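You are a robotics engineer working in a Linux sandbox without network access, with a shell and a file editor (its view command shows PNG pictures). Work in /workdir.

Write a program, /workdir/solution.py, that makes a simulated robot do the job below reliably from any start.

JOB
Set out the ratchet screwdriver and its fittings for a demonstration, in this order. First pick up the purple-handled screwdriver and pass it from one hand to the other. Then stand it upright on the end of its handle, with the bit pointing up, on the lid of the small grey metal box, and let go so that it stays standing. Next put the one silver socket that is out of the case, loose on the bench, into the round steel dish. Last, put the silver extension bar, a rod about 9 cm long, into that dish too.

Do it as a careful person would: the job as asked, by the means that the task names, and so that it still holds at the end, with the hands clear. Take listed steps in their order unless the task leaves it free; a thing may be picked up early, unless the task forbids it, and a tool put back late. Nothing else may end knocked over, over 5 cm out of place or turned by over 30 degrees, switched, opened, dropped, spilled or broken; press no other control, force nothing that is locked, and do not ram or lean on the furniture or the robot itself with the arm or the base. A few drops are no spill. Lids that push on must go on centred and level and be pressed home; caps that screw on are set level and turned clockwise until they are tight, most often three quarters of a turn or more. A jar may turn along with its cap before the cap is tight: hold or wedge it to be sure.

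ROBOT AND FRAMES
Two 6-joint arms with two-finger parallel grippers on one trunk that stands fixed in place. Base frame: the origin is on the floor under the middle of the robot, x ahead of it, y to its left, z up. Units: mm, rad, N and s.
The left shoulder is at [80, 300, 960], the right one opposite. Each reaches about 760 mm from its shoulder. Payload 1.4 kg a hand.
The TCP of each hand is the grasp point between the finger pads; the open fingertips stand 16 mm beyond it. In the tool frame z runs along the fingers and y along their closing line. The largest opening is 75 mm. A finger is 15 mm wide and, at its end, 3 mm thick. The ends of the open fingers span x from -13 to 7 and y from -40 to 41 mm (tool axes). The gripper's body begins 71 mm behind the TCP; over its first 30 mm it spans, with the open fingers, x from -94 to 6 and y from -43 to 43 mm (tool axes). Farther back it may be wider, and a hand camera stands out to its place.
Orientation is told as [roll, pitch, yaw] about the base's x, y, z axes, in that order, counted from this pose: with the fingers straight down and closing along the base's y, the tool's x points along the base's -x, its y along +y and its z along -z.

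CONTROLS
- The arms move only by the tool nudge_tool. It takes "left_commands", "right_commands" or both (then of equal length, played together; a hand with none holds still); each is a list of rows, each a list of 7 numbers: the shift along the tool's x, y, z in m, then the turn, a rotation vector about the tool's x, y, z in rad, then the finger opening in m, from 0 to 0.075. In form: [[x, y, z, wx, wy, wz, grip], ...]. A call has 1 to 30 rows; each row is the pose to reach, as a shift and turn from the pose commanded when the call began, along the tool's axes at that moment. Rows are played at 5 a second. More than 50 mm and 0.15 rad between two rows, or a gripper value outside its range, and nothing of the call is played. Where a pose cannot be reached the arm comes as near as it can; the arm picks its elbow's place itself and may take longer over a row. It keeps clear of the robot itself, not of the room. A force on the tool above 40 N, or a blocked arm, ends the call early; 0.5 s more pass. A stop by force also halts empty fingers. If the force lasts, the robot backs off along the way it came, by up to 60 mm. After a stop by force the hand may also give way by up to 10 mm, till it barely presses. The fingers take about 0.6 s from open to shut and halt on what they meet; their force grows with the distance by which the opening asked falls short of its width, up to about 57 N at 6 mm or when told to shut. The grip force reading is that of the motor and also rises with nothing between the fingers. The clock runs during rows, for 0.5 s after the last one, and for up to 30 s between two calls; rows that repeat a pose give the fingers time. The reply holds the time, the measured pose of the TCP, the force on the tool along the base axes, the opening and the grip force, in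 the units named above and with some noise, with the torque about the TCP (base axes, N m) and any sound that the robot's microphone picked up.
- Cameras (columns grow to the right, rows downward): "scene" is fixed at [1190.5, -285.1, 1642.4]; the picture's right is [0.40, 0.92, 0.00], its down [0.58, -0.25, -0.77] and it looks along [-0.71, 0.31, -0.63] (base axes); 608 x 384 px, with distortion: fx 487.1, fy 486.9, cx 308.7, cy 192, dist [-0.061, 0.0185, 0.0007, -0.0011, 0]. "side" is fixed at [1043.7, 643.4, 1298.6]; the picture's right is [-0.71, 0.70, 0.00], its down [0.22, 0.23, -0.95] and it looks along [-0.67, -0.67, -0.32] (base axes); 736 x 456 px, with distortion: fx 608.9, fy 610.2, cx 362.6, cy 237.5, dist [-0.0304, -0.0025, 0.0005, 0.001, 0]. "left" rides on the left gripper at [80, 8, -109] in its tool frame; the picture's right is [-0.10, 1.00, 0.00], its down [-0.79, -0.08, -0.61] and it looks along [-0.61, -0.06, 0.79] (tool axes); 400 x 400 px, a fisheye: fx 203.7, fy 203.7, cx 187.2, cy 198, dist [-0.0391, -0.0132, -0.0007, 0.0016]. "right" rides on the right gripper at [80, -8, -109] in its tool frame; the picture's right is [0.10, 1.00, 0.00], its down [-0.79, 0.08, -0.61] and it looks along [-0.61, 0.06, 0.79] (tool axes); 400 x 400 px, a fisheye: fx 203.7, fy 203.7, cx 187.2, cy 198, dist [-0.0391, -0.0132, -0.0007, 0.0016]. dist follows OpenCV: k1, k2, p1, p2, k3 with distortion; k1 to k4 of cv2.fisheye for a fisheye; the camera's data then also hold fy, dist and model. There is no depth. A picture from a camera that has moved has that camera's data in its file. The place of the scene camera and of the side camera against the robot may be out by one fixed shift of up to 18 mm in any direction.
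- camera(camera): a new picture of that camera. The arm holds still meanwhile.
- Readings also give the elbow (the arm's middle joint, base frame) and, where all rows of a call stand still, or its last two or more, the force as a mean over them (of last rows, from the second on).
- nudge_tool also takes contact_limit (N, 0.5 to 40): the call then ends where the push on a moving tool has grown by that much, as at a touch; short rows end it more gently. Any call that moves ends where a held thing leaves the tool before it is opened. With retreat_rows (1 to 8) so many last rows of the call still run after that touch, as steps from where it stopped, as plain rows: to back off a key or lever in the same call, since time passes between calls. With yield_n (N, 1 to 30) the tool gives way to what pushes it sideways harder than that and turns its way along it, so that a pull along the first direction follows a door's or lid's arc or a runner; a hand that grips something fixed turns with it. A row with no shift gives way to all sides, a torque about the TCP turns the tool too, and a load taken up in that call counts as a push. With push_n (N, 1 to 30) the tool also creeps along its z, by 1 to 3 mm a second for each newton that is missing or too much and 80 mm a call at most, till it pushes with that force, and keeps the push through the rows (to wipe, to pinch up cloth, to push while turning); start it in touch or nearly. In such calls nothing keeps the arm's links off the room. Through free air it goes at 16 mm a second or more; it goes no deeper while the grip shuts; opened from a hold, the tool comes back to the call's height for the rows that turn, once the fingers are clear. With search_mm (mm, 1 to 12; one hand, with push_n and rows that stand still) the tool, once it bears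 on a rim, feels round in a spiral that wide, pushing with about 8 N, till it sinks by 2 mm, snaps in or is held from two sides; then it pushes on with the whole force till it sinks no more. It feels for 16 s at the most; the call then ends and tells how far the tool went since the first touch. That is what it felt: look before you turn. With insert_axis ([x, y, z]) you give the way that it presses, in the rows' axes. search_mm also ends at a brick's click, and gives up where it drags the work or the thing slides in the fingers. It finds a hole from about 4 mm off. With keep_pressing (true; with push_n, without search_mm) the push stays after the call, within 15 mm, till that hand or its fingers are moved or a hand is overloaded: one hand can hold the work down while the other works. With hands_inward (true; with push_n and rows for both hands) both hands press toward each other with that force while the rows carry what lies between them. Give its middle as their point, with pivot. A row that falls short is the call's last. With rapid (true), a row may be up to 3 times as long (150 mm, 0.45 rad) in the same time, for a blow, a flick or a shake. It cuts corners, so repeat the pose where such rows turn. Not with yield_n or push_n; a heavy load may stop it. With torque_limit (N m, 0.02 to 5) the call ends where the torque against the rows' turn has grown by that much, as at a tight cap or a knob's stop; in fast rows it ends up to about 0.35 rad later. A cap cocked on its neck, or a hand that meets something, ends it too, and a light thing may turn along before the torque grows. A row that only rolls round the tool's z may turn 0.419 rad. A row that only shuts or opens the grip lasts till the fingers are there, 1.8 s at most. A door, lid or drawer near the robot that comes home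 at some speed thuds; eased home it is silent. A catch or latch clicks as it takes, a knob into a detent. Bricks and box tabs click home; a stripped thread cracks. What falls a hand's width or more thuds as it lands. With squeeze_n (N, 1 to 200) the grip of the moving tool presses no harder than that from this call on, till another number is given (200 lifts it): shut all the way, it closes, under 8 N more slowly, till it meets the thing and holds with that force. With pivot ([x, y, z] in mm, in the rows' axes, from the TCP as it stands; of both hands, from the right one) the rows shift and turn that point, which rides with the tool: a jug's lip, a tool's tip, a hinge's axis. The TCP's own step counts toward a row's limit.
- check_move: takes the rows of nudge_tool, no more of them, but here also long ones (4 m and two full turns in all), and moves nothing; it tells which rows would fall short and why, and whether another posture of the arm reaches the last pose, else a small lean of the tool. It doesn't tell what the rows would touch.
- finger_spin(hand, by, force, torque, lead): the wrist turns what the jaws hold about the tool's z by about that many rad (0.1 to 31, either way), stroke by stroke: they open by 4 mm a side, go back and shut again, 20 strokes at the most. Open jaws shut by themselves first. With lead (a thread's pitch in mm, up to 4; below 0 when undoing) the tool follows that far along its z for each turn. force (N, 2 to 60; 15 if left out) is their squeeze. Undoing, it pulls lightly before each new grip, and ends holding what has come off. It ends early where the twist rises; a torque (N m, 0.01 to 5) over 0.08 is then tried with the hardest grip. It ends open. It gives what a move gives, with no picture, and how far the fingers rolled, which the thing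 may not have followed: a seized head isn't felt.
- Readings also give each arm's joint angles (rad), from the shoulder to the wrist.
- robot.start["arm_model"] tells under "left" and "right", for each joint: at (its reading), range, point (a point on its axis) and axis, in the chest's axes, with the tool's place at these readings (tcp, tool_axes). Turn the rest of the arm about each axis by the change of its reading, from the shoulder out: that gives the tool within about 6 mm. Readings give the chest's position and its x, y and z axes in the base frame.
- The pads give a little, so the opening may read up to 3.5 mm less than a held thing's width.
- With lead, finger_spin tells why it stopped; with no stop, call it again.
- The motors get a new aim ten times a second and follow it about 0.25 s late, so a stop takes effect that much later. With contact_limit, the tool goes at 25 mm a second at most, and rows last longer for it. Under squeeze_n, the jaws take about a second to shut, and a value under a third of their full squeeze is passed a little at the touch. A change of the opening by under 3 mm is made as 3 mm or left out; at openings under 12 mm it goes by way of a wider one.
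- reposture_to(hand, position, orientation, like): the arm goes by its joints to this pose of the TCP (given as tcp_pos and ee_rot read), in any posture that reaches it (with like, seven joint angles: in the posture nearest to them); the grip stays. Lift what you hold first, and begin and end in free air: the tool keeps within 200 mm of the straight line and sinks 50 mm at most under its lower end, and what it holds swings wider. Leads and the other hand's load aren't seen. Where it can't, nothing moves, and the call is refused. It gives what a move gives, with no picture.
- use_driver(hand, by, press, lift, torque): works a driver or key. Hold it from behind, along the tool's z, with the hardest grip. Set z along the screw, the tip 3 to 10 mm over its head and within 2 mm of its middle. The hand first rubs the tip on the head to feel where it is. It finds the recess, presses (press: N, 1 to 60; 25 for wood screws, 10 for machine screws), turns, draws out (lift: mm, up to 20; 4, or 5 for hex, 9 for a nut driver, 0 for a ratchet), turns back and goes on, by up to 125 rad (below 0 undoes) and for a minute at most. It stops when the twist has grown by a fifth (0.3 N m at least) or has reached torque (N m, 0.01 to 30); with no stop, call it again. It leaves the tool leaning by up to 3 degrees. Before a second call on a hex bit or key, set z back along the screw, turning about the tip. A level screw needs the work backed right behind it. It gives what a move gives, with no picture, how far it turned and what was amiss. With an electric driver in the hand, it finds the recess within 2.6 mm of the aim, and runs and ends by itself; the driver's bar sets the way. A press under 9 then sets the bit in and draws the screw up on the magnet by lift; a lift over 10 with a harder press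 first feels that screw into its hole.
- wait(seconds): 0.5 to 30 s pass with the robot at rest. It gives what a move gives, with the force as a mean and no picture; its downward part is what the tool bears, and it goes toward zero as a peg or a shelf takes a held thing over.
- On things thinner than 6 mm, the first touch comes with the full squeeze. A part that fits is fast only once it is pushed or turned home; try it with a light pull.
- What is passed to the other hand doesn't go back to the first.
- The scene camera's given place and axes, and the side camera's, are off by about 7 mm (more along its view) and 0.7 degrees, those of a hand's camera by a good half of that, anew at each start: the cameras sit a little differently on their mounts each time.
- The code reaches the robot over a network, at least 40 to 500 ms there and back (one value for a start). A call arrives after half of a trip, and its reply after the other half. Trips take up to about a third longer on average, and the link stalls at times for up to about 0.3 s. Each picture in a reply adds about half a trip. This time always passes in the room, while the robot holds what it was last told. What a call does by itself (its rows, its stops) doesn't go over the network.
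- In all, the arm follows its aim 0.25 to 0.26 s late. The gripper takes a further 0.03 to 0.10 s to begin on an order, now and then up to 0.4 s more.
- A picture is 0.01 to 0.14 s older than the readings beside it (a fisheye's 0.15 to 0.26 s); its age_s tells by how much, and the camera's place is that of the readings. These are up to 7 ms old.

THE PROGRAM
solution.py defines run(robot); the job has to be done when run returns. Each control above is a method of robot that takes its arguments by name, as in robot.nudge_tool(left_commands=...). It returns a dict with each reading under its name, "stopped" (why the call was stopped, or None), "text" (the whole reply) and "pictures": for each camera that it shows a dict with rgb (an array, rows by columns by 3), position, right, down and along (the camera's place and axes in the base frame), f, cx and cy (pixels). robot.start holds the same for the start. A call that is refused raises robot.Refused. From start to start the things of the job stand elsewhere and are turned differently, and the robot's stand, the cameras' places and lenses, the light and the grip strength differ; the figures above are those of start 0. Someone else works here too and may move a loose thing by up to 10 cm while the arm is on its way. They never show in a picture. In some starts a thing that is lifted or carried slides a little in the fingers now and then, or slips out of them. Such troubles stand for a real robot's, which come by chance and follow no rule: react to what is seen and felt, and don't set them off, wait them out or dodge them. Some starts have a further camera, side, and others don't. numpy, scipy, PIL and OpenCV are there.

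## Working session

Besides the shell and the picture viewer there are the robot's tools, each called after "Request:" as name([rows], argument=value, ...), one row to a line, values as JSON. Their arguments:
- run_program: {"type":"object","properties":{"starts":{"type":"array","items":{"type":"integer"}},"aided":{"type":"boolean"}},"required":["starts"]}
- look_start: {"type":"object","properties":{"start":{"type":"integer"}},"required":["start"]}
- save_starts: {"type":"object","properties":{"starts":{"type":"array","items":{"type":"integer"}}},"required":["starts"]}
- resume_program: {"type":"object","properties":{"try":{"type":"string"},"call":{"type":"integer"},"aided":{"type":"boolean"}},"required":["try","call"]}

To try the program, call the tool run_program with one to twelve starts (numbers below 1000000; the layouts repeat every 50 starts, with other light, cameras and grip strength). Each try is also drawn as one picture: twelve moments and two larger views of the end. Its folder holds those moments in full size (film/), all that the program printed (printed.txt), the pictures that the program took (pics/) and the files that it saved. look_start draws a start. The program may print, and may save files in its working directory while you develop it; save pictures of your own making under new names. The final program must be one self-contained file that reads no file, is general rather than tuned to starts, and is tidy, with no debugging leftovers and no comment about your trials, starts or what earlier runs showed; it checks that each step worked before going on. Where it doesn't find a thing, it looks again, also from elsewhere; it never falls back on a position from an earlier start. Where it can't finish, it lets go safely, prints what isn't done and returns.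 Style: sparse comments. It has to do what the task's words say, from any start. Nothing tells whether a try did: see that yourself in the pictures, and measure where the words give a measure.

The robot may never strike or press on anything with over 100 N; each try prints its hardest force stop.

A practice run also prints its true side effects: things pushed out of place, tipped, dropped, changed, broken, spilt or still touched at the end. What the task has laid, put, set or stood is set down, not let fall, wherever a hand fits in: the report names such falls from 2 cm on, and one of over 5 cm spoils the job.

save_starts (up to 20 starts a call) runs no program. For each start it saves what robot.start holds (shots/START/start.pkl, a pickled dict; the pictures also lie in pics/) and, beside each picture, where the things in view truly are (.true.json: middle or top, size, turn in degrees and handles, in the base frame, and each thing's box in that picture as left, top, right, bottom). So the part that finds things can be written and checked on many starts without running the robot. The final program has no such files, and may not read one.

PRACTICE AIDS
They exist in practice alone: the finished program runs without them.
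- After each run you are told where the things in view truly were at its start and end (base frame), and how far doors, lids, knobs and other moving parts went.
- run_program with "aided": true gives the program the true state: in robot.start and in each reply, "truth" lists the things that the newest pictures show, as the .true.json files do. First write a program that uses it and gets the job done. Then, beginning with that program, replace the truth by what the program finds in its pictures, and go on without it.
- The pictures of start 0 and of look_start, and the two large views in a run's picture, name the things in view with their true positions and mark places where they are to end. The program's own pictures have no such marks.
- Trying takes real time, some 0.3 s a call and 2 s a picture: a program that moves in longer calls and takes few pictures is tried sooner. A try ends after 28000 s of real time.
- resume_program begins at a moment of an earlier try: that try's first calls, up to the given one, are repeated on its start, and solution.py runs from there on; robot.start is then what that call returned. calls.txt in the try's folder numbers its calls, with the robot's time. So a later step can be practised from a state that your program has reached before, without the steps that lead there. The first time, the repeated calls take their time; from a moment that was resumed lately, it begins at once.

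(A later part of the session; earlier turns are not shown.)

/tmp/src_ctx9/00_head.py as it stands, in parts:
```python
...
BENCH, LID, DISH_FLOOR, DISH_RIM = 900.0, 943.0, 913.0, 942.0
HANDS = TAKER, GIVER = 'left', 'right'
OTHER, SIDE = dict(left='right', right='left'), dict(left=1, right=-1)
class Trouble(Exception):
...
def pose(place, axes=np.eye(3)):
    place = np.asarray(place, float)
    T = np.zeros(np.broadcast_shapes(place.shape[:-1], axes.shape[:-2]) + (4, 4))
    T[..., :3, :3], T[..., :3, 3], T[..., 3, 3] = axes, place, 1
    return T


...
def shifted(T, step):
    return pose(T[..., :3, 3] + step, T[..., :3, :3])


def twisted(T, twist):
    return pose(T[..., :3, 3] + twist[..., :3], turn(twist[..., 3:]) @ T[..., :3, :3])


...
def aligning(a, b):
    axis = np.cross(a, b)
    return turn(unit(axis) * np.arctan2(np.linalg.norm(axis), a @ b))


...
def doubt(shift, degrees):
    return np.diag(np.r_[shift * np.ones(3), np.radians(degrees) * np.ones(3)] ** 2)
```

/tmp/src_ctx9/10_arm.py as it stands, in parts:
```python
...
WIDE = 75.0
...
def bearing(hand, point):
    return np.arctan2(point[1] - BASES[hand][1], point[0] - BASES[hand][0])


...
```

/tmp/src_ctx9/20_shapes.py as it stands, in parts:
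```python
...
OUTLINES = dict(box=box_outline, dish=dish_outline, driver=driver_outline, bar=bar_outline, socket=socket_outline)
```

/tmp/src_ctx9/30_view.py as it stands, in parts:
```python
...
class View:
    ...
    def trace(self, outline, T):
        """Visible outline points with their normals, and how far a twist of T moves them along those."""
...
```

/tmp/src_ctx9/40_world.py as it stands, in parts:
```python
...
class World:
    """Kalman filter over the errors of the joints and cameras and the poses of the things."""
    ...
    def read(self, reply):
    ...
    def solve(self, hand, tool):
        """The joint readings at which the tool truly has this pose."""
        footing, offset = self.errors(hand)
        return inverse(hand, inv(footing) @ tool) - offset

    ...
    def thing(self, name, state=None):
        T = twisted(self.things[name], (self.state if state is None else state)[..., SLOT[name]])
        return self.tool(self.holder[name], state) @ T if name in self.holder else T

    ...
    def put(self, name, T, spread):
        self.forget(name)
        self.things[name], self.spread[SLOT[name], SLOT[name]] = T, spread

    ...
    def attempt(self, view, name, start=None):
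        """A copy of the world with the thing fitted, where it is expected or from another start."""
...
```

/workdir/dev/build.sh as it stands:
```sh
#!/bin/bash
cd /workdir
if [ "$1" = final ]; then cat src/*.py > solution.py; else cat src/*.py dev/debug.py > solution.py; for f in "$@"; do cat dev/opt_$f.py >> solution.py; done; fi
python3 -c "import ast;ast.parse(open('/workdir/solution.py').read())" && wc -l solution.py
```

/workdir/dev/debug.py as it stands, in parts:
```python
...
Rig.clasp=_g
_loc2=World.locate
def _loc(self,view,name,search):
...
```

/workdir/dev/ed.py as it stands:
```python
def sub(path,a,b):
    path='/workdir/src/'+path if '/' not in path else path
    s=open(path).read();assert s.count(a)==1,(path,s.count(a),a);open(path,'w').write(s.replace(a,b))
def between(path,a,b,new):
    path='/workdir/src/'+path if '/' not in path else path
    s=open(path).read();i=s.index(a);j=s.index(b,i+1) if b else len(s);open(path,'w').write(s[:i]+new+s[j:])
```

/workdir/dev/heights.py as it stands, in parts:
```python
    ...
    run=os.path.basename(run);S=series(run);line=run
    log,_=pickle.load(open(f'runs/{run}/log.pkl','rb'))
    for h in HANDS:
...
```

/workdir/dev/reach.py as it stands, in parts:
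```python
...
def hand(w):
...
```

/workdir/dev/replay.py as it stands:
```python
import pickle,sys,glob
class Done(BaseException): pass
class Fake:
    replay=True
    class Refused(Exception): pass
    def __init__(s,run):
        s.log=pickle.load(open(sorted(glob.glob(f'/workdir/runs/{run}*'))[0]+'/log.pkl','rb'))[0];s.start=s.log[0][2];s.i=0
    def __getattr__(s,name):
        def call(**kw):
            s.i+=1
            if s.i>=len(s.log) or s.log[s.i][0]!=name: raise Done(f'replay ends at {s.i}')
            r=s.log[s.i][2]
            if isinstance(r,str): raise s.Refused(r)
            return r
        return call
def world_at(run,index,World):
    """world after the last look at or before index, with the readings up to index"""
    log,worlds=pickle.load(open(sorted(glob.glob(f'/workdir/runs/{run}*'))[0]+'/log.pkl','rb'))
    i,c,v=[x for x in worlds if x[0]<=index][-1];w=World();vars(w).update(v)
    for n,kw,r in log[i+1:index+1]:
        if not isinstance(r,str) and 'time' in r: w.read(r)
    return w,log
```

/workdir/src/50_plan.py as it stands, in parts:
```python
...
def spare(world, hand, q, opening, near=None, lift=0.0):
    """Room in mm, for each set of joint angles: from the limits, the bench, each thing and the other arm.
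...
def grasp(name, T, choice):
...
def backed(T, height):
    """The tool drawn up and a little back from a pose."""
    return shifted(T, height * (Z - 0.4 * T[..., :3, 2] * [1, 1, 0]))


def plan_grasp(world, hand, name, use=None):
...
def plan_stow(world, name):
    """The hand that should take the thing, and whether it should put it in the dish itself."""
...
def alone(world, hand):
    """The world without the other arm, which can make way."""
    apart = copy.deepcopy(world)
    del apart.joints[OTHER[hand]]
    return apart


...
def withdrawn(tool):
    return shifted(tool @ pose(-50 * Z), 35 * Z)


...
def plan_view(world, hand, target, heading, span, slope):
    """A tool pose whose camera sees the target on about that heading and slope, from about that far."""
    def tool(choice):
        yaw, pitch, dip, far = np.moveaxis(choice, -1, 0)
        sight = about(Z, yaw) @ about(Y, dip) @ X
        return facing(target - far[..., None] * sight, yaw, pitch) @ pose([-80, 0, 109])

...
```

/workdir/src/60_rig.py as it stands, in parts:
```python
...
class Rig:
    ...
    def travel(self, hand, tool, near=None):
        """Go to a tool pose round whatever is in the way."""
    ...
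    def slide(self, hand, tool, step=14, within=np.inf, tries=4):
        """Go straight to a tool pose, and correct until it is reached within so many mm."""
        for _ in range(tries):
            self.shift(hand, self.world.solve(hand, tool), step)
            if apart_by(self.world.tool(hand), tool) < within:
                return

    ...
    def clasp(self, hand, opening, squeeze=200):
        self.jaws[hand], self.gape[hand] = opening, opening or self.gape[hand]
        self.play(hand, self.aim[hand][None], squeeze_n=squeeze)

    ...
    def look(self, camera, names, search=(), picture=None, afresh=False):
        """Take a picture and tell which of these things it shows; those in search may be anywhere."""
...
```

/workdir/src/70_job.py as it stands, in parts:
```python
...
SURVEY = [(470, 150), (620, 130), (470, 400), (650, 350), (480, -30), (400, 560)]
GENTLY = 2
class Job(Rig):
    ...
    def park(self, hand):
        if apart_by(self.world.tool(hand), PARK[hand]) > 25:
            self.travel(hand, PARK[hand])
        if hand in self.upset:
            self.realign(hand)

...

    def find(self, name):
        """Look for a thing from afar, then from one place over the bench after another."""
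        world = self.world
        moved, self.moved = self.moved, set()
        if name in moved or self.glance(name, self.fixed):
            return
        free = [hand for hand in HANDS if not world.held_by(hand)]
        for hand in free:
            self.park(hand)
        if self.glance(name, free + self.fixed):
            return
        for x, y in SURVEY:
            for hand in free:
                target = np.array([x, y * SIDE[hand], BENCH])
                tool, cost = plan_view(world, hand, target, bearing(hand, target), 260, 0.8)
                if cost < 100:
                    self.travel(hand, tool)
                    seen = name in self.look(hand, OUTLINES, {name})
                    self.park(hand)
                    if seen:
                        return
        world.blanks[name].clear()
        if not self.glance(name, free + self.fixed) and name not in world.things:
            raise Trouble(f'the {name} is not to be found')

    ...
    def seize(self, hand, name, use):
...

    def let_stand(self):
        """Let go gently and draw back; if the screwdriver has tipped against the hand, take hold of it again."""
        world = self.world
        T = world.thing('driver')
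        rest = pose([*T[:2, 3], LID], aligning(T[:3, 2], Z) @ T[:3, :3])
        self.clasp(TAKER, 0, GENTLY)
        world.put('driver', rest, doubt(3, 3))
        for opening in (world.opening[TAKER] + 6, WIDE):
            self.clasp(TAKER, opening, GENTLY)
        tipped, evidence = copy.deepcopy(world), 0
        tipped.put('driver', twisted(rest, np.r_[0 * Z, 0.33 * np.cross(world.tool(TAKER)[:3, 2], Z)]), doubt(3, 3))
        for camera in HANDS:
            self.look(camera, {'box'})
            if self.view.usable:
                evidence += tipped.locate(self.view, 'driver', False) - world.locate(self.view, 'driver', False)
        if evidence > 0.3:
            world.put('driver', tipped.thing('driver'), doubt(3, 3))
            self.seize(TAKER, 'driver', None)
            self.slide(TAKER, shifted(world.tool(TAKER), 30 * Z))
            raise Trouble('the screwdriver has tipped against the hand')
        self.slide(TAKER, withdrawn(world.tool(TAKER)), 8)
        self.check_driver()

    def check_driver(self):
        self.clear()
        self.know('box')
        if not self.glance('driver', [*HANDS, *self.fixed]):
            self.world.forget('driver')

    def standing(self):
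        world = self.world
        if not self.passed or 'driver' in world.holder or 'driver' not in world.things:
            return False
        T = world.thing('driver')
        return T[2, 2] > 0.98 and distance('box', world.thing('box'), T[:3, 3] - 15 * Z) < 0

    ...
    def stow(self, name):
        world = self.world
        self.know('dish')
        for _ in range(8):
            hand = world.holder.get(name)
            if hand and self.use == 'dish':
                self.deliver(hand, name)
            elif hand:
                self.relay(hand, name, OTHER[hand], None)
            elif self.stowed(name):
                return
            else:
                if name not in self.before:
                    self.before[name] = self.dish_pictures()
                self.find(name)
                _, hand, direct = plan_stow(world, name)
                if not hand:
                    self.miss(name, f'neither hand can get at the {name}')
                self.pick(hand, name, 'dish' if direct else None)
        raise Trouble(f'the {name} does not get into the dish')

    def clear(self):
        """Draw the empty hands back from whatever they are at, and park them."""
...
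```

Request:
run_program(starts=[169,165], aided=true)

```text
start 169: the program ran to its end; ended at 280 s after 160 calls; force stops 0; side effects: none; picture: runs/035_start169/film.png
truly, at the start (base frame, mm): ratchet screwdriver middle [452.0, -300.0, 916.0], turned -90.0 degrees; box cover plate middle [480.0, 200.0, 941.0], turned -90.0 degrees; thirteen millimetre socket middle [512.0, -94.0, 912.0], turned 49.0 degrees; steel parts dish middle [736.0, 181.0, 921.0], turned -28.0 degrees; extension bar middle [624.0, -19.0, 906.0], turned -90.0 degrees; die-cast box middle [480.0, 200.0, 920.0], turned -90.0 degrees; ratchet collar middle [513.0, -300.0, 917.0], turned to -0.0 degrees (shut -24.0, open 24.0); back cover screw middle [508.0, 152.0, 941.0], turned -90.0 degrees; magnetic bit holder middle [560.0, -300.0, 919.0], turned to -0.0 degrees (shut 0.0, open 360.0); cross-head bit middle [606.0, -300.0, 920.0], turned -90.0 degrees
truly, at the end (base frame, mm): ratchet screwdriver middle [482.0, 200.0, 997.0], turned 13.0 degrees; box cover plate middle [480.0, 200.0, 941.0], turned -90.0 degrees; thirteen millimetre socket middle [512.0, -94.0, 912.0], turned 49.0 degrees; steel parts dish middle [736.0, 181.0, 921.0], turned -28.0 degrees; extension bar middle [624.0, -19.0, 906.0], turned -90.0 degrees; magnetic bit holder middle [482.0, 200.0, 1105.0], turned to -0.9 degrees (shut 0.0, open 360.0); ratchet collar middle [482.0, 200.0, 1057.0], turned to -0.0 degrees (shut -24.0, open 24.0); cross-head bit middle [482.0, 200.0, 1151.0], turned 13.0 degrees; die-cast box middle [480.0, 200.0, 920.0], turned -90.0 degrees
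truly, parts that move: ratchet collar turns from -24 (shut) to 24 (open) degrees: -0 at the start, -0.4 to -0 on the way, -0 at the end; magnetic bit holder turns from 0 (shut) to 360 (open) degrees: -0 at the start, -0.9 to -0 on the way, -0.9 at the end; clear bit cover turns from 0 (shut) to 200 (open) degrees: 200 at the start, 200 to 200 on the way, 200 at the end
Trouble: the screwdriver has tipped against the hand.
calls 161 t 275.9

start 165: the program ran to its end; ended at 338 s after 177 calls; force stops 0; side effects: none; picture: runs/035_start165/film.png
truly, at the start (base frame, mm): ratchet screwdriver middle [402.0, -300.0, 916.0], turned -90.0 degrees; box cover plate middle [430.0, 200.0, 941.0], turned -90.0 degrees; thirteen millimetre socket middle [487.0, -94.0, 912.0], turned -36.0 degrees; steel parts dish middle [645.0, 115.0, 921.0], turned -162.0 degrees; extension bar middle [574.0, -19.0, 906.0], turned -90.0 degrees; die-cast box middle [430.0, 200.0, 920.0], turned -90.0 degrees; ratchet collar middle [463.0, -300.0, 917.0], turned to -0.0 degrees (shut -24.0, open 24.0); magnetic bit holder middle [510.0, -300.0, 919.0], turned to -0.0 degrees (shut 0.0, open 360.0); cross-head bit middle [556.0, -300.0, 920.0], turned -90.0 degrees
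truly, at the end (base frame, mm): ratchet screwdriver middle [430.0, 199.0, 997.0], turned -139.0 degrees; box cover plate middle [430.0, 200.0, 941.0], turned -90.0 degrees; thirteen millimetre socket middle [487.0, -94.0, 912.0], turned -36.0 degrees; steel parts dish middle [645.0, 115.0, 921.0], turned -162.0 degrees; extension bar middle [574.0, -19.0, 906.0], turned -90.0 degrees; magnetic bit holder middle [430.0, 199.0, 1105.0], turned to -2.5 degrees (shut 0.0, open 360.0); ratchet collar middle [430.0, 199.0, 1057.0], turned to -0.0 degrees (shut -24.0, open 24.0); cross-head bit middle [430.0, 199.0, 1151.0], turned -142.0 degrees; die-cast box middle [430.0, 200.0, 920.0], turned -90.0 degrees
truly, parts that move: ratchet collar turns from -24 (shut) to 24 (open) degrees: -0 at the start, -0.1 to -0 on the way, -0 at the end; magnetic bit holder turns from 0 (shut) to 360 (open) degrees: -0 at the start, -2.5 to 0.4 on the way, -2.5 at the end; clear bit cover turns from 0 (shut) to 200 (open) degrees: 200 at the start, 200 to 200 on the way, 200 at the end

calls 178 t 332.1
```

```bash
cd /workdir; for s in 169 165; do echo == $s; sed -n '/poised/,$p' runs/035_start$s/trace.txt | grep -E 'unload|lean test|tilt |Trouble|TEXT|\] (relay|pick|stand|find|let_stand|check_driver|seize)|plan_relay|lower' | sed 's/ lag \[[^]]*\]//' | cut -c1-150; done
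```

```text
== 169
  . unload [-0.8 -0.1] [-0.2  0.3] moved [ 2.1 -0.9  4.4] w 32.7
  [71 t133] let_stand
   . clasp left 0 -> 33.8 tilt [-6.5 -0.2]
   . clasp left 40 -> 39.7 tilt [-21.3   2.2]
   . clasp left 75 -> 74.8 tilt [-21.4  -1.9]
   * lean test left 0.66
   * lean test left 0.00
   * lean test right 0.00
   * lean test right 0.00
   [76 t137] seize left driver
Trouble: the screwdriver has tipped against the hand.
 [81 t150] relay left driver left stand
  * plan_relay [491.77 309.35   1.87] 15.5
  . lower left x1 to [466. 387. 936.] err [1.7 3.6 2.8] [-0.4 -0.3  0.4] w 29.7 F [0. 0. 0.]
  . lower left x5 to [466. 385. 916.] err [ 1.  -0.3  3.3] [-0.3 -0.3  0.1] w 29.7 F [2. 3. 6.]
 [93 t179] find driver
 [95 t179] pick left driver stand
  . lower left x1 to [473. 392. 943.] err [ 0.5  0.7 -2.5] [0.  0.4 0.1] w 74.8 F [4. 3. 0.]
  . lower left x1 to [473. 392. 928.] err [ 0.   0.  -0.5] [ 0.1  0.  -0. ] w 74.8 F [4. 1. 0.]
  . lower left x5 to [473. 391. 918.] err [0.2 0.2 1.7] [ 0.3 -0.4 -0.1] w 74.8 F [3. 2. 2.]
  [108 t198] seize left driver stand
 [111 t202] stand
  . unload [0.1 0.5] [-0.1  0.8] moved [ 1.3 -0.1  2.8] w 32.9
  [140 t252] let_stand
   . clasp left 0 -> 34.0 tilt [-0.1  0.8]
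   . clasp left 40 -> 40.0 tilt [0. 0.]
   . clasp left 75 -> 74.8 tilt [0. 0.]
   * lean test left 0.71
   * lean test left 0.76
   * lean test right 0.48
   * lean test right 0.57
   [146 t260] check_driver
 [156 t276] check_driver
== 165
  . unload [-0.2 -0.3] [0.5 0.1] moved [ 0.4 -0.2  0.9] w 33.0
  [71 t145] let_stand
   . clasp left 0 -> 33.8 tilt [-5.2 -0.7]
   . clasp left 40 -> 39.8 tilt [-20.4   1.5]
   . clasp left 75 -> 74.8 tilt [-20.5  -3.1]
   * lean test left 0.00
   * lean test left 0.00
   * lean test right 0.00
   * lean test right 0.00
   [77 t154] check_driver
   TEXT None ['heard: thud']
 [87 t172] find driver
 [89 t172] pick left driver
  . lower left x1 to [356. 322. 944.] err [-0.5  0.4 -0.3] [-0.  -0.1  0.1] w 74.8 F [ 0. -0.  1.]
  . lower left x1 to [358. 323. 929.] err [1.1 0.2 1.6] [ 0.1 -0.1 -0. ] w 74.8 F [ 0. -0.  2.]
  . lower left x1 to [360. 323. 919.] err [1.1 0.3 1.1] [ 0.1 -0.1 -0.1] w 74.8 F [0. 0. 2.]
  [98 t193] seize left driver
 [102 t199] relay left driver left stand
  * plan_relay [534.78 272.33   2.1 ] 13.6
  . lower left x1 to [497. 337. 940.] err [0.5 3.7 2.8] [ 0.2 -0.3 -0. ] w 30.4 F [1. 1. 0.]
  . lower left x1 to [499. 334. 920.] err [-0.2  0.2  0.5] [-0.1 -0.1 -0.3] w 30.4 F [-0. -0. -1.]
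 [109 t215] find driver
 [111 t215] pick left driver stand
  . lower left x1 to [496. 341. 943.] err [0.1 0.6 1. ] [ 0.  -0.2  0.5] w 75.0 F [5. 1. 0.]
  . lower left x1 to [496. 341. 928.] err [-0.   0.9  2.4] [ 0.1 -0.3  0.2] w 75.0 F [-2.  0. -1.]
  . lower left x4 to [496. 341. 918.] err [0.8 0.3 1.1] [ 0.2 -0.3  0.1] w 75.0 F [-1.  0.  1.]
  [124 t245] seize left driver stand
 [128 t250] stand
  . unload [-0.2 -0.8] [0. 0.] moved [ 1.2 -0.1  3. ] w 33.2
  [157 t305] let_stand
   . clasp left 0 -> 34.0 tilt [0. 0.]
   . clasp left 40 -> 40.0 tilt [-0.   0.5]
   . clasp left 75 -> 75.0 tilt [0. 0.]
   * lean test left 0.00
   * lean test left 0.47
   * lean test right 0.00
   * lean test right 0.46
   [163 t315] check_driver
 [173 t332] check_driver
```

```bash
cd /workdir && cat dev/show.py | head -40; sed -n '/let_stand/,/check_driver/p' runs/035_start165/trace.txt | grep '^ *o ' | cut -c1-120; python dev/show.py 035_start165 76,77,161,162; cat src/30_view.py | sed -n '/def trace/,/def scan/p'
```

```text
# usage: show.py RUN idx[,idx..] [k]  -> overlay of estimate (green) on logged pictures
exec(open('dev/lib.py').read())
import replay,pickle
run=sys.argv[1];idx=list(map(int,sys.argv[2].split(',')));k=float(sys.argv[3]) if len(sys.argv)>3 else 1.5
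log,worlds=pickle.load(open(sorted(glob.glob(f'/workdir/runs/{run}*'))[0]+'/log.pkl','rb'));ims=[]
for i in idx:
    j,c,v=[x for x in worlds if x[0]==i][-1];w=World();vars(w).update(v)
    view=View(c,log[i][2]['pictures'][c]);im=None
    for n in w.things:
        w.screen(view,n,w.thing(n));im=draw(view,OUTLINES[n],w.thing(n),im,k)
    if c in HANDS and w.opening[c]>74:
        view.cover([]);im=draw(view,fingers_outline,w.tool(c),im,k,(0,0,255))
    cv2.putText(im,f'{i} {c}',(5,18),0,.6,(0,255,255),1)
    H=int(400*k);im=cv2.resize(im,(H,int(im.shape[0]*H/im.shape[1])),interpolation=cv2.INTER_AREA) if c not in HANDS else im
    ims.append(np.vstack([im,np.zeros((H-im.shape[0],H,3),np.uint8)]))
sheet(ims,min(len(ims),int(sys.argv[4]) if len(sys.argv)>4 else 2),'/tmp/show.png')
   o 75 left | box 0.00 [ 1.6  1.7 -0.1] 0.1s
   o 76 right | box 0.58 [ 1.7  1.7 -0.1] 0.1s
   o 161 left | box 0.62 [0.7 1.2 0. ] 0.1s
   o 162 right | box 0.62 [1.  1.4 0. ] 0.1s
    def trace(self, outline, T):
        """Visible outline points with their normals, and how far a twist of T moves them along those."""
        points, normal, colour = self.silhouette(outline, T)
        uv = self.project(points)
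        slide = np.stack([((self.project(points + 0.1 * axis) - uv) * normal).sum(1) * 10 for axis in np.eye(3)], 1)
        seen = self.shows(uv)
        jacobian = np.hstack([slide, np.cross(points - T[:3, 3], slide)])
        return uv[seen], normal[seen], colour[seen], jacobian[seen], seen.mean()

    def fit(self, outline, prior, spread, start, limit):
        """Fit an outline to the picture's edges: its pose, the information gained, the share that matches."""
        rng = np.random.default_rng(0)
        firmness, T = inv(spread), start
        jacobian = self.trace(outline, T)[3]
        first = np.clip(2.5 * np.sqrt((jacobian @ spread * jacobian).sum(1).max(initial=0)), 4, limit)
        last = np.rint(2 * blur(jacobian).max(initial=1))
        for reach in [r for r in np.rint(first / [1, 2, 4, 8]) if r > last] + [last]:
            uv, normal, colour, jacobian, share = self.trace(outline, T)
            if share < 0.35:
                return T, np.zeros((6, 6)), 0.0
            place, weight = self.edges(uv, normal, colour, reach)
            away, gain, twist = twist_to(prior, T), 25 / len(uv), np.zeros(6)
            slack = blur(jacobian)[:, None]
            if reach > last:
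                offsets = np.arange(-reach - 1, reach + 1.1, 0.5)
                misfit = (place[:, None] - offsets[:, None]) / slack[..., None]
                table = (weight[:, None] * np.exp(-misfit ** 2 / 1.5)).max(-1)
                table[:, [0, -1]] = 0
                scatter = inv(firmness + jacobian.T @ jacobian / len(uv) * 12 / reach ** 2)
                for count in (2000, 600, 400, 300, 300):
                    steps = rng.multivariate_normal(np.zeros(6), scatter, count)
                    tries = twist + steps * rng.uniform(0.2, 1.4, (count, 1))
                    cell = np.clip(np.rint((tries @ jacobian.T - offsets[0]) * 2), 0, len(offsets) - 1).astype(int)
                    score = 3 * gain * table[np.arange(len(uv)), cell].sum(1)
                    score -= 0.5 * ((tries + away) @ firmness * (tries + away)).sum(1)
                    best = tries[np.argsort(-score)[:20]]
                    twist, scatter = best[0], 0.8 * np.cov(best.T) + 0.15 * scatter
            for width in (1.0, 0.8, 0.7, 0.7):
                moved = jacobian @ twist
                near = weight * np.exp(-0.5 * ((place - moved[:, None]) / (width * slack)) ** 2)
                chosen = np.arange(len(uv)), near.argmax(1)
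                weighted = jacobian * near[chosen][:, None] * gain / (0.4 * slack) ** 2
                information = weighted.T @ jacobian
                twist = np.linalg.solve(information + firmness, weighted.T @ place[chosen] - firmness @ away)
            T = twisted(T, twist)
        return T, information, float(near[chosen].mean())

Traceback (most recent call last):
  File "/workdir/dev/show.py", line 7, in <module>
    j,c,v=[x for x in worlds if x[0]==i][-1];w=World();vars(w).update(v)
          ~~~~~~~~~~~~~~~~~~~~~~~~~~~~~~^^^^
IndexError: list index out of range
```

View /tmp/show.png

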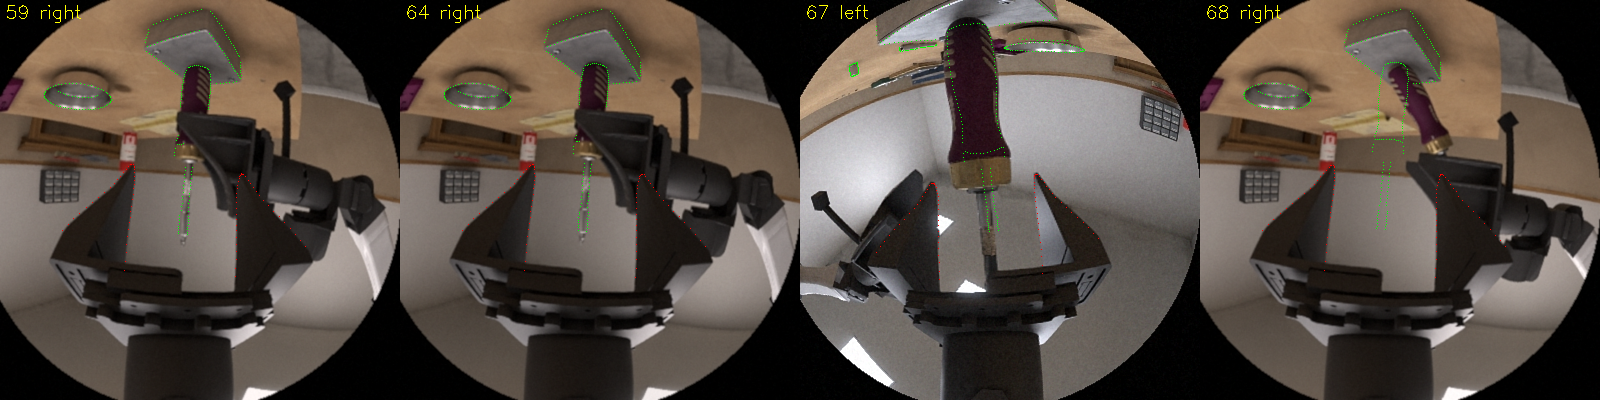

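```bash
cd /workdir && python dev/show.py 035_start165 75,76,161,162 1 4; cat > /tmp/lean.py <<'E'
exec(open('dev/lib.py').read())
import pickle
for run,i in (('035_start165',75),('035_start165',161),('035_start169',75),('035_start169',144)):
    log,worlds=pickle.load(open(f'runs/{run}/log.pkl','rb'))
    j,c,v=[x for x in worlds if x[0]==i][-1];w=World();vars(w).update(v)
    rest=w.thing('driver')
    for k,c in enumerate(HANDS):
        view=View(c,log[i+k][2]['pictures'][c]);row=[]
        for a in (0,.15,.25,.36):
            t=copy.deepcopy(w);t.put('driver',twisted(rest,np.r_[0*Z,a*np.cross(w.tool(TAKER)[:3,2],Z)]),doubt(3,3))
            m,tr=t.attempt(view,'driver');T=tr.thing('driver')
            row.append(f'{m:.2f} @{np.degrees(np.arccos(T[2,2])):.0f} vis{view.trace(OUTLINES["driver"],T)[4]:.2f}')
        print(run,i,c,row)
E
python /tmp/lean.py
```

```text
035_start165 75 left ['0.21 @3 vis0.88', '0.21 @6 vis0.83', '0.34 @17 vis0.72', '0.37 @19 vis0.57']
035_start165 75 right ['0.21 @1 vis0.75', '0.00 @20 vis0.37', '0.00 @20 vis0.34', '0.00 @21 vis0.12']
035_start165 161 left ['0.47 @1 vis0.85', '0.47 @2 vis0.82', '0.31 @9 vis0.73', '0.21 @20 vis0.58']
035_start165 161 right ['0.46 @1 vis0.72', '0.46 @1 vis0.72', '0.24 @12 vis0.54', '0.00 @21 vis0.08']
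035_start169 75 left ['0.39 @5 vis0.74', '0.67 @17 vis0.58', '0.65 @18 vis0.57', '0.66 @21 vis0.57']
035_start169 75 right ['0.15 @0 vis0.75', '0.24 @13 vis0.61', '0.00 @21 vis0.34', '0.00 @21 vis0.12']
035_start169 144 left ['0.76 @1 vis0.86', '0.76 @2 vis0.83', '0.76 @4 vis0.82', '0.37 @16 vis0.59']
035_start169 144 right ['0.56 @0 vis0.71', '0.57 @1 vis0.70', '0.57 @2 vis0.70', '0.00 @21 vis0.09']
```

View /tmp/show.png

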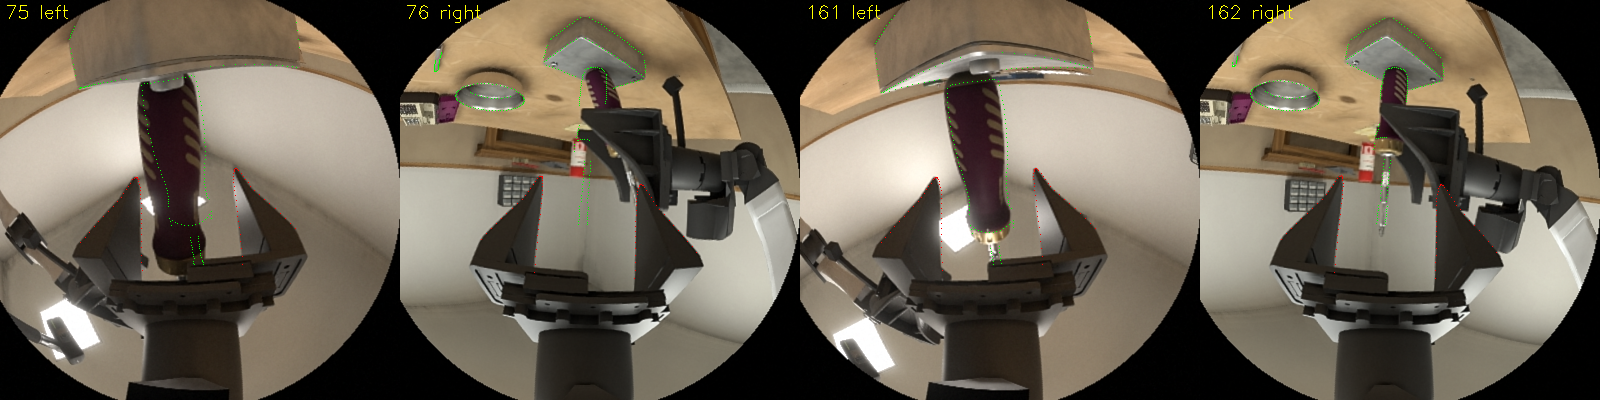

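```bash
cd /workdir && python - <<'E'
exec(open('dev/ed.py').read())
J='src/70_job.py'
between(J,"    def let_stand(self):","    def check_driver(self):",'''    def let_stand(self):
        """Let go gently and draw back, unless the screwdriver has tipped against the hand."""
        world = self.world
        T = world.thing('driver')
        self.clasp(TAKER, 0, GENTLY)
        world.put('driver', pose([*T[:2, 3], LID], aligning(T[:3, 2], Z) @ T[:3, :3]), doubt(3, 3))
        for opening in (world.opening[TAKER] + 6, WIDE):
            self.clasp(TAKER, opening, GENTLY)
        if 'driver' not in self.look(GIVER, OUTLINES):
            self.catch()
        self.slide(TAKER, withdrawn(world.tool(TAKER)), 8)
        self.check_driver()

    def catch(self):
        """Take hold of the screwdriver again if it looks more like leaning on the hand than like standing."""
        world = self.world
        self.look(TAKER, {'box'})
        if not self.view.usable:
            return
        tipped, lean = copy.deepcopy(world), 0.35 * np.cross(world.tool(TAKER)[:3, 2], Z)
        tipped.put('driver', twisted(world.thing('driver'), np.r_[0, 0, 0, lean]), doubt(3, 3))
        match, tipped = tipped.attempt(self.view, 'driver')
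        if match > world.attempt(self.view, 'driver')[0] and tipped.thing('driver')[2, 2] < 0.98:
            world.put('driver', tipped.thing('driver'), doubt(3, 3))
            self.seize(TAKER, 'driver', None)
            self.slide(TAKER, shifted(world.tool(TAKER), 30 * Z))
            raise Trouble('the screwdriver has tipped against the hand')

''')
s=open('dev/debug.py').read();i=s.index("_loc2=World.locate");open('dev/debug.py','w').write(s[:i])
E
dev/build.sh driveronly tip
grep -n "neither hand" -B28 runs/026_start170/trace.txt | grep -v '^\S* *o .*0.00.*0.00.*0.00' | sed 's/ lag \[[^]]*\]//' | cut -c1-170 | head -60
```

```text
1831 solution.py
197- [163 t294] deliver left bar
198-  [163 t294] recall dish
199-   o 164 scene | box 0.52 [-1.2  0.1  0.1] | dish 0.81 [-0.6 -0.8  0.3] 0.1s
200-   o 165 side | box 0.62 [-1.2  0.1  0.1] | dish 0.80 [-0.6 -0.8  0.3] 0.1s
201-  * plan_release [-0.25  0.75  0.    2.75  4.65  0.  ] 1.4
202-   TEXT stopped in row 7 (left hand): the held thing left the tool; the commanded pose is now the measured one ['heard: thud', 'stopped in row 7 (left hand): the held
203-Trouble: the bar has left the left hand.
204-[167 t306] regroup
205- [167 t306] clear
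206-  . clasp left 36 -> 36.0
207-  . slide left x1 to [ 523.  163. 1211.] err [ 3.4 -2.  -1.5] [-0.2 -0.2  0.2] w 36.0 F [ 3. -1.  2.]
208-  . travel left x1 to [ 330.  330. 1090.] err [-0.4  1.   3.4] [ 0.4 -0.7  0. ] w 36.0 F [ 3. -0.  2.]
209-[172 t315] stow bar
210- [172 t315] stowed bar
211-  [172 t315] dish_pictures
212-   o 173 scene | box 0.70 [-1.2  0.1  0.1] | dish 0.79 [-0.5 -0.8  0.3] 0.1s
213-   o 174 side | box 0.62 [-1.2  0.1  0.1] | dish 0.78 [-0.6 -0.8  0.3] 0.1s
214-  * novelty 0.008
215-  * novelty 0.002
216-  o 175 scene | box 0.69 [-1.2  0.1  0.1] | dish 0.80 [-0.5 -0.8  0.3] | bar 0.64 [-1.   3.7 -0.2] 1.2s
217-  o 176 side | box 0.67 [-1.2  0.1  0.1] | dish 0.78 [-0.6 -0.8  0.3] | bar 0.00 [-1.   3.7 -0.2] 1.1s
218-  o 177 left | box 0.68 [-1.2  0.   0. ] | dish 0.77 [-0.6 -0.9  0.3] | bar 0.00 [-1.   3.6 -0.2] 1.0s
219-  o 178 right | box 0.73 [-1.2  0.   0. ] | dish 0.81 [-0.6 -0.9  0.3] | bar 0.00 [-1.   3.6 -0.2] 1.0s
220- [178 t315] find bar
221-  o 179 scene | box 0.69 [-1.2  0.   0. ] | dish 0.80 [-0.6 -0.9  0.3] | bar 0.63 [-1.1  3.8 -0.2] 0.4s
222-  o 180 side | box 0.67 [-1.2 -0.   0. ] | dish 0.78 [-0.6 -0.9  0.3] | bar 0.00 [-1.1  3.8 -0.2] 0.9s
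223- * plan_stow 1000 None False
224:Trouble: neither hand can get at the bar.
225-[180 t315] regroup
226- [180 t315] clear
227-[180 t315] stow bar
228- [180 t315] stowed bar
229-  [180 t315] dish_pictures
230-   o 181 scene | box 0.68 [-1.2 -0.   0. ] | dish 0.81 [-0.6 -0.9  0.3] 0.1s
231-   o 182 side | box 0.64 [-1.2 -0.   0. ] | dish 0.78 [-0.6 -0.9  0.3] 0.1s
232-  * novelty 0.010
233-  * novelty 0.002
234-  o 183 scene | box 0.70 [-1.3 -0.   0. ] | dish 0.80 [-0.5 -0.9  0.3] | bar 0.64 [-0.8  2.8 -0.2] 1.3s
235-  o 184 side | box 0.67 [-1.3 -0.  -0. ] | dish 0.78 [-0.6 -1.   0.3] | bar 0.00 [-0.9  2.8 -0.2] 1.1s
236-  o 185 left | box 0.66 [-1.2 -0.1 -0. ] | dish 0.78 [-0.6 -1.   0.3] | bar 0.00 [-0.8  2.7 -0.2] 1.3s
237-  o 186 right | box 0.72 [-1.2 -0.1 -0. ] | dish 0.80 [-0.5 -0.9  0.3] | bar 0.00 [-0.8  2.8 -0.2] 1.3s
238- [186 t315] find bar
239-  o 187 scene | box 0.69 [-1.2 -0.1 -0.1] | dish 0.80 [-0.5 -0.9  0.3] | bar 0.64 [-0.8  3.2 -0.2] 0.3s
240-  o 188 side | box 0.66 [-1.2 -0.1 -0.1] | dish 0.78 [-0.5 -1.   0.3] | bar 0.00 [-0.8  3.2 -0.2] 1.0s
241- * plan_stow 1000 None False
242:Trouble: neither hand can get at the bar.
243-[188 t315] regroup
244- [188 t315] clear
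245- [188 t315] take_stock
246-  o 189 scene | box 0.69 [-1.3 -0.1 -0.1] | dish 0.79 [-0.5 -0.9  0.3] | driver 0.64 [-0.9  0.9  0.3] tilt[ 0.2 -0.2] true[0. 0.] z943.5 | bar 0.64 [-0.7  2.1 -0.2] |
247-  o 190 side | box 0.66 [-1.3 -0.1 -0. ] | dish 0.78 [-0.6 -0.9  0.3] | driver 0.71 [-0.9  0.8  0.3] tilt[ 0.1 -0.2] true[0. 0.] z943.5 | bar 0.00 [-0.8  2.1 -0.2] | 
248-  o 191 left | box 0.66 [-1.2 -0.1 -0.1] | dish 0.80 [-0.5 -1.1  0.3] | driver 0.62 [-0.7  1.   0.1] tilt[ 0.1 -0.2] true[0. 0.] z943.5 | bar 0.00 [-0.7  1.9 -0.2] | 
249-  o 192 right | box 0.73 [-1.1 -0.1 -0.1] | dish 0.79 [-0.4 -1.1  0.3] | driver 0.75 [-0.7  1.   0. ] tilt[ 0.1 -0.2] true[0. 0.] z943.5 | bar 0.00 [-0.6  1.9 -0.2] |
250-[192 t315] stow bar
251- [192 t315] stowed bar
252- [192 t315] find bar
253-  o 193 scene | box 0.69 [-1.1 -0.1 -0.1] | dish 0.80 [-0.4 -1.1  0.3] | bar 0.61 [-0.7  2.8 -0.2] 0.2s
254-  o 194 side | box 0.67 [-1.2 -0.1 -0.1] | dish 0.78 [-0.4 -1.2  0.4] | bar 0.00 [-0.7  2.8 -0.2] 1.1s
255- * plan_stow 1000 None False
256:Trouble: neither hand can get at the bar.
```

Request:
run_program(starts=[165,172], aided=true)

```text
start 165: the program ran to its end; ended at 321 s after 167 calls; force stops 0; side effects: none; picture: runs/036_start165/film.png
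truly, at the start (base frame, mm): ratchet screwdriver middle [402.0, -300.0, 916.0], turned -90.0 degrees; box cover plate middle [430.0, 200.0, 941.0], turned -90.0 degrees; thirteen millimetre socket middle [487.0, -94.0, 912.0], turned -36.0 degrees; steel parts dish middle [645.0, 115.0, 921.0], turned -162.0 degrees; extension bar middle [574.0, -19.0, 906.0], turned -90.0 degrees; die-cast box middle [430.0, 200.0, 920.0], turned -90.0 degrees; ratchet collar middle [463.0, -300.0, 917.0], turned to -0.0 degrees (shut -24.0, open 24.0); magnetic bit holder middle [510.0, -300.0, 919.0], turned to -0.0 degrees (shut 0.0, open 360.0); cross-head bit middle [556.0, -300.0, 920.0], turned -90.0 degrees
truly, at the end (base frame, mm): ratchet screwdriver middle [429.0, 197.0, 997.0], turned -7.0 degrees; box cover plate middle [430.0, 200.0, 941.0], turned -90.0 degrees; thirteen millimetre socket middle [487.0, -94.0, 912.0], turned -36.0 degrees; steel parts dish middle [645.0, 115.0, 921.0], turned -162.0 degrees; extension bar middle [574.0, -19.0, 906.0], turned -90.0 degrees; magnetic bit holder middle [429.0, 197.0, 1105.0], turned to -0.4 degrees (shut 0.0, open 360.0); ratchet collar middle [429.0, 197.0, 1057.0], turned to -0.0 degrees (shut -24.0, open 24.0); cross-head bit middle [429.0, 197.0, 1151.0], turned -8.0 degrees; die-cast box middle [430.0, 200.0, 920.0], turned -90.0 degrees
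truly, parts that move: ratchet collar turns from -24 (shut) to 24 (open) degrees: -0 at the start, -0.4 to -0 on the way, -0 at the end; magnetic bit holder turns from 0 (shut) to 360 (open) degrees: -0 at the start, -0.4 to -0 on the way, -0.4 at the end; clear bit cover turns from 0 (shut) to 200 (open) degrees: 200 at the start, 200 to 200 on the way, 200 at the end; purple case lid turns from 0 (shut) to 191 (open) degrees: 190.6 at the start, 190.6 to 190.6 on the way, 190.6 at the end
Trouble: the screwdriver has tipped against the hand.
calls 168 t 314.9

start 172: the program ran to its end; ended at 269 s after 161 calls; force stops 0; side effects: none; picture: runs/036_start172/film.png
truly, at the start (base frame, mm): ratchet screwdriver middle [452.0, -250.0, 916.0], turned -90.0 degrees; box cover plate middle [480.0, 250.0, 941.0], turned -90.0 degrees; thirteen millimetre socket middle [364.0, 114.0, 912.0], turned -66.0 degrees; steel parts dish middle [649.0, 302.0, 921.0], turned -167.0 degrees; extension bar middle [624.0, 31.0, 906.0], turned -90.0 degrees; die-cast box middle [480.0, 250.0, 920.0], turned -90.0 degrees; ratchet collar middle [513.0, -250.0, 917.0], turned to -0.0 degrees (shut -24.0, open 24.0); back cover screw middle [508.0, 202.0, 941.0], turned -90.0 degrees; magnetic bit holder middle [560.0, -250.0, 919.0], turned to -0.0 degrees (shut 0.0, open 360.0); cross-head bit middle [606.0, -250.0, 920.0], turned -90.0 degrees
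truly, at the end (base frame, mm): ratchet screwdriver middle [479.0, 249.0, 997.0], turned 4.0 degrees; box cover plate middle [480.0, 250.0, 941.0], turned -90.0 degrees; thirteen millimetre socket middle [364.0, 114.0, 912.0], turned -66.0 degrees; steel parts dish middle [649.0, 302.0, 921.0], turned -167.0 degrees; extension bar middle [624.0, 31.0, 906.0], turned -90.0 degrees; magnetic bit holder middle [479.0, 249.0, 1105.0], turned to -1.7 degrees (shut 0.0, open 360.0); ratchet collar middle [479.0, 249.0, 1057.0], turned to -0.0 degrees (shut -24.0, open 24.0); cross-head bit middle [479.0, 249.0, 1151.0], turned 2.0 degrees; die-cast box middle [480.0, 250.0, 920.0], turned -90.0 degrees
truly, parts that move: ratchet collar turns from -24 (shut) to 24 (open) degrees: -0 at the start, -0.3 to -0 on the way, -0 at the end; magnetic bit holder turns from 0 (shut) to 360 (open) degrees: -0 at the start, -1.7 to -0 on the way, -1.7 at the end; clear bit cover turns from 0 (shut) to 200 (open) degrees: 200 at the start, 200 to 200 on the way, 200 at the end
Trouble: the screwdriver has tipped against the hand.
calls 162 t 265.8
```

```bash
cd /workdir && sed -n '256,400p' runs/026_start170/trace.txt | grep -E 'plan_stow|plan_grasp|Trouble|\] (pick|seize|relay|deliver)|lower|clasp left 0|clasp right 0' | sed 's/ lag \[[^]]*\]//' | cut -c1-150 | head -30; cat > /tmp/b.py <<'E'
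exec(open('dev/lib.py').read())
import pickle
log,worlds=pickle.load(open('runs/026_start170/log.pkl','rb'))
j,c,v=[x for x in worlds if x[0]==180][-1];w=World();vars(w).update(v)
for n in w.things: print(n,w.thing(n)[:3,3].round(),w.thing(n)[:3,2].round(2),w.thing(n)[:3,0].round(2))
for h in HANDS:
    a=alone(w,h);ch,c=plan_grasp(a,h,'bar');print(h,ch.round(2),c)
    t=grasp('bar',w.thing('bar'),ch);print(spare(a,h,np.array([a.solve(h,backed(t,x)) for x in (0,25,60)]),36,'bar').round(1),list(w.things))
E
python /tmp/b.py; python dev/show.py 026_start170 179 1.5 1
```

```text
Trouble: neither hand can get at the bar.
 * plan_stow 1000 None False
Trouble: neither hand can get at the bar.
 * plan_stow 1000 None False
Trouble: neither hand can get at the bar.
 * plan_stow 13.8 left True
 [218 t315] pick left bar dish
  * plan_grasp [34.61  0.05  0.79  0.57] 12.7
  . lower left x1 to [547. 170. 944.] err [0.8 0.6 3.3] [ 0.   0.1 -0.1] w 36.0 F [ 6. -0.  2.]
  . lower left x1 to [547. 165. 929.] err [-0.8 -0.9  0.6] [-0.2  0.1 -0. ] w 36.0 F [6. 0. 0.]
  . lower left x5 to [547. 162. 919.] err [ 2.  -0.   1.9] [-0.3 -0.9 -0. ] w 35.9 F [2. 2. 1.]
  [231 t392] seize left bar dish
   . clasp left 0 -> 10.4
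 [235 t397] deliver left bar
  . lower left x1 to [654. 203. 935.] err [-0.7  0.4  1.3] [0.1 0.1 0. ] w 10.4 F [-4.  0.  0.]
box [479. 100. 900.] [-0.   -0.01  1.  ] [0.   1.   0.01]
dish [673. 173. 900.] [-0. -0.  1.] [0.99 0.11 0.  ]
driver [479.  99. 944.] [ 0.01 -0.    1.  ] [0.03 1.   0.  ]
socket [658. 137. 926.] [-0.12  0.02  0.99] [0.94 0.33 0.1 ]
bar [549. 123. 906.] [-0.14  0.99 -0.03] [ 0.   -0.03 -1.  ]
left [31.96 -0.    0.8  -0.77] 143.1836635272979
[[73.6  5.4 -3.3 20.7 12.6 76.3 11.7]
 [57.  30.4 -0.5 29.3 18.  81.9 23.1]
 [30.9 65.4 19.  38.  27.2 92.8 54.8]] ['box', 'dish', 'driver', 'socket', 'bar']
right [37.   -0.36  0.92  0.66] 237.49194069300145
[[ 35.4  -1.4  -9.5  54.2  -3.   84.3   8.1]
 [ 26.7  23.6   3.3  56.7  -1.5  88.3  19.3]
 [  4.5  58.6  20.6  72.5   3.2 103.   52.4]] ['box', 'dish', 'driver', 'socket', 'bar']
```

View /tmp/show.png

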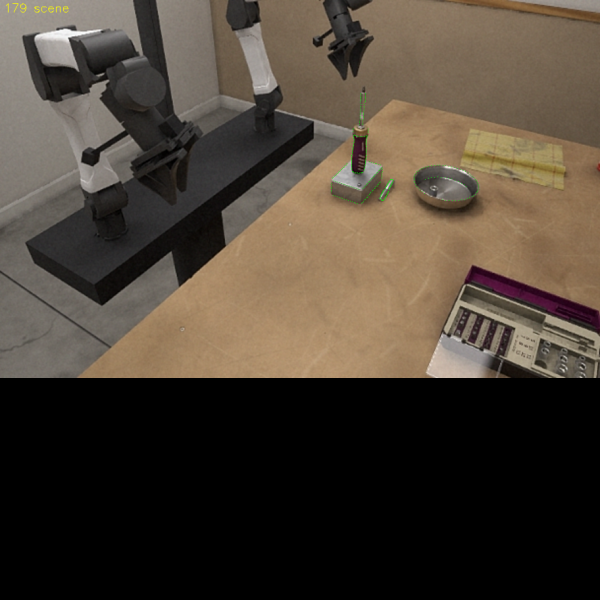

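```bash
cd /workdir && cat >> /tmp/b.py <<'E'
import time
_c=cheapest
for idx in (180,188,194,202,210,218):
  j,c,v=[x for x in worlds if x[0]<=idx][-1];w=World();vars(w).update(v)
  print(idx,w.thing('bar')[:3,3].round(1),w.thing('bar')[:3,2].round(2),end=' ')
  for n in (1200,4000,12000):
    cheapest=lambda cost,low,high,count=0:_c(cost,low,high,n)
    t0=time.time();ch,c=plan_grasp(alone(w,'left'),'left','bar');print(n,ch.round(2),round(c),round(time.time()-t0,1),end=' | ')
  print()
E
OMP_NUM_THREADS=1 python /tmp/b.py | tail -6
```

```text
180 [548.9 122.8 905.8] [-0.14  0.99 -0.03] 1200 [31.96 -0.    0.8  -0.77] 143 0.3 | 4000 [32.26 -0.    0.79 -0.8 ] 143 0.9 | 12000 [32.15 -0.    0.79 -0.34] 143 2.6 | 
188 [549.2 122.2 905.8] [-0.14  0.99 -0.03] 1200 [33.45 -0.    0.77 -0.73] 142 0.2 | 4000 [33.17  0.    0.78 -0.23] 142 0.6 | 12000 [32.68 -0.    0.8  -0.72] 142 2.5 | 
194 [549.3 121.8 905.8] [-0.14  0.99 -0.03] 1200 [32.56 -0.01  0.8  -0.28] 142 0.2 | 4000 [33.36 -0.    0.78 -0.36] 142 0.6 | 12000 [33.47 -0.    0.78 -0.34] 142 2.5 | 
202 [549.3 122.2 905.8] [-0.14  0.99 -0.03] 1200 [32.59 -0.01  0.79 -0.3 ] 141 0.2 | 4000 [32.94 -0.    0.78 -0.06] 141 0.5 | 12000 [32.54 -0.    0.79 -0.63] 141 2.6 | 
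210 [549.4 121.9 905.8] [-0.14  0.99 -0.03] 1200 [32.88  0.    0.79 -0.23] 141 0.2 | 4000 [32.85 -0.    0.79 -0.59] 141 0.6 | 12000 [32.76 -0.    0.79 -0.41] 141 2.5 | 
218 [549.2 121.9 905.7] [ 0.04 -1.   -0.03] 1200 [34.66  0.06  0.79  0.91] 13 0.2 | 4000 [34.67  0.05  0.79  0.19] 12 0.5 | 12000 [34.25  0.05  0.79  0.58] 12 2.0 | 
```

```bash
cd /workdir && python - <<'E'
exec(open('dev/ed.py').read())
J='src/70_job.py'
between(J,"        for x, y in SURVEY:","        world.blanks[name].clear()","""        if any(self.peer(hand, np.array([x, y * SIDE[hand], BENCH]), name) for x, y in SURVEY for hand in free):
            return
""")
sub(J,"    def find(self, name):",'''    def peer(self, hand, target, name):
        """Take a close look at a place, and tell whether the thing is seen."""
        tool, cost = plan_view(self.world, hand, target, bearing(hand, target), 260, 0.8)
        if cost >= 100:
            return False
        self.travel(hand, tool)
        seen = name in self.look(hand, OUTLINES, {name})
        self.park(hand)
        return seen

    def find(self, name):''')
sub(J,"""                _, hand, direct = plan_stow(world, name)
                if not hand:
""","""                _, hand, direct = plan_stow(world, name)
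                for viewer in HANDS:
                    if not hand and self.peer(viewer, world.thing(name)[:3, 3], name):
                        _, hand, direct = plan_stow(world, name)
                if not hand:
""")
E
dev/build.sh; cat dev/score.py | head -40
```

```text
1825 solution.py
# usage: score.py [old] [PLAY DRIFT] -> replay all runs with ops; prediction error before each fit and error after
import sys
src=open('dev/est.py').read().split("if __name__")[0]
if 'old' in sys.argv: exec(open('dev/lib.py').read().replace('/workdir/src/','/tmp/src_ctx5/'));src=src.replace("exec(open('dev/lib.py').read())","")
exec(src)
for a in sys.argv[1:]:
    if '=' in a: exec(a)
runs=[a for a in sys.argv[1:] if a[0]=='0'] or [f.split('/')[-2] for f in sorted(glob.glob('/workdir/runs/*/ops.pkl'))]
A=[]
for run in runs:
    pre=[]
    def hook(w,view,name,U,i):
        pre.append((w.camera(view,w.state),w.thing(name) if name in w.things else None))
        view.w=w
    out=replay(run,hook)
    for o,(C,T) in zip(out,pre):
        if o['m']>0 and o['U'] is not None and o['i']>25: A.append((o['name'],bool(o['held']),o['cam'] in HANDS,o['m'],*(o['T'][:3,3]-o['U'][:3,3])))
    print(run,len(out),sum(o['m']>0 for o in out),round(sum(o['m'] for o in out),1),flush=True)
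for name in OUTLINES:
    for held in(False,True):
        E=np.array([a[3:] for a in A if a[:2]==(name,held)])
        if len(E): print(f'{name:7s} held={held:d} n={len(E):4d} m {E[:,0].mean():.3f} median',np.median(E[:,1:],0).round(1),'|e| 50/90',np.percentile(np.abs(E[:,1:]),[50,90],axis=0).round(1).tolist())
```

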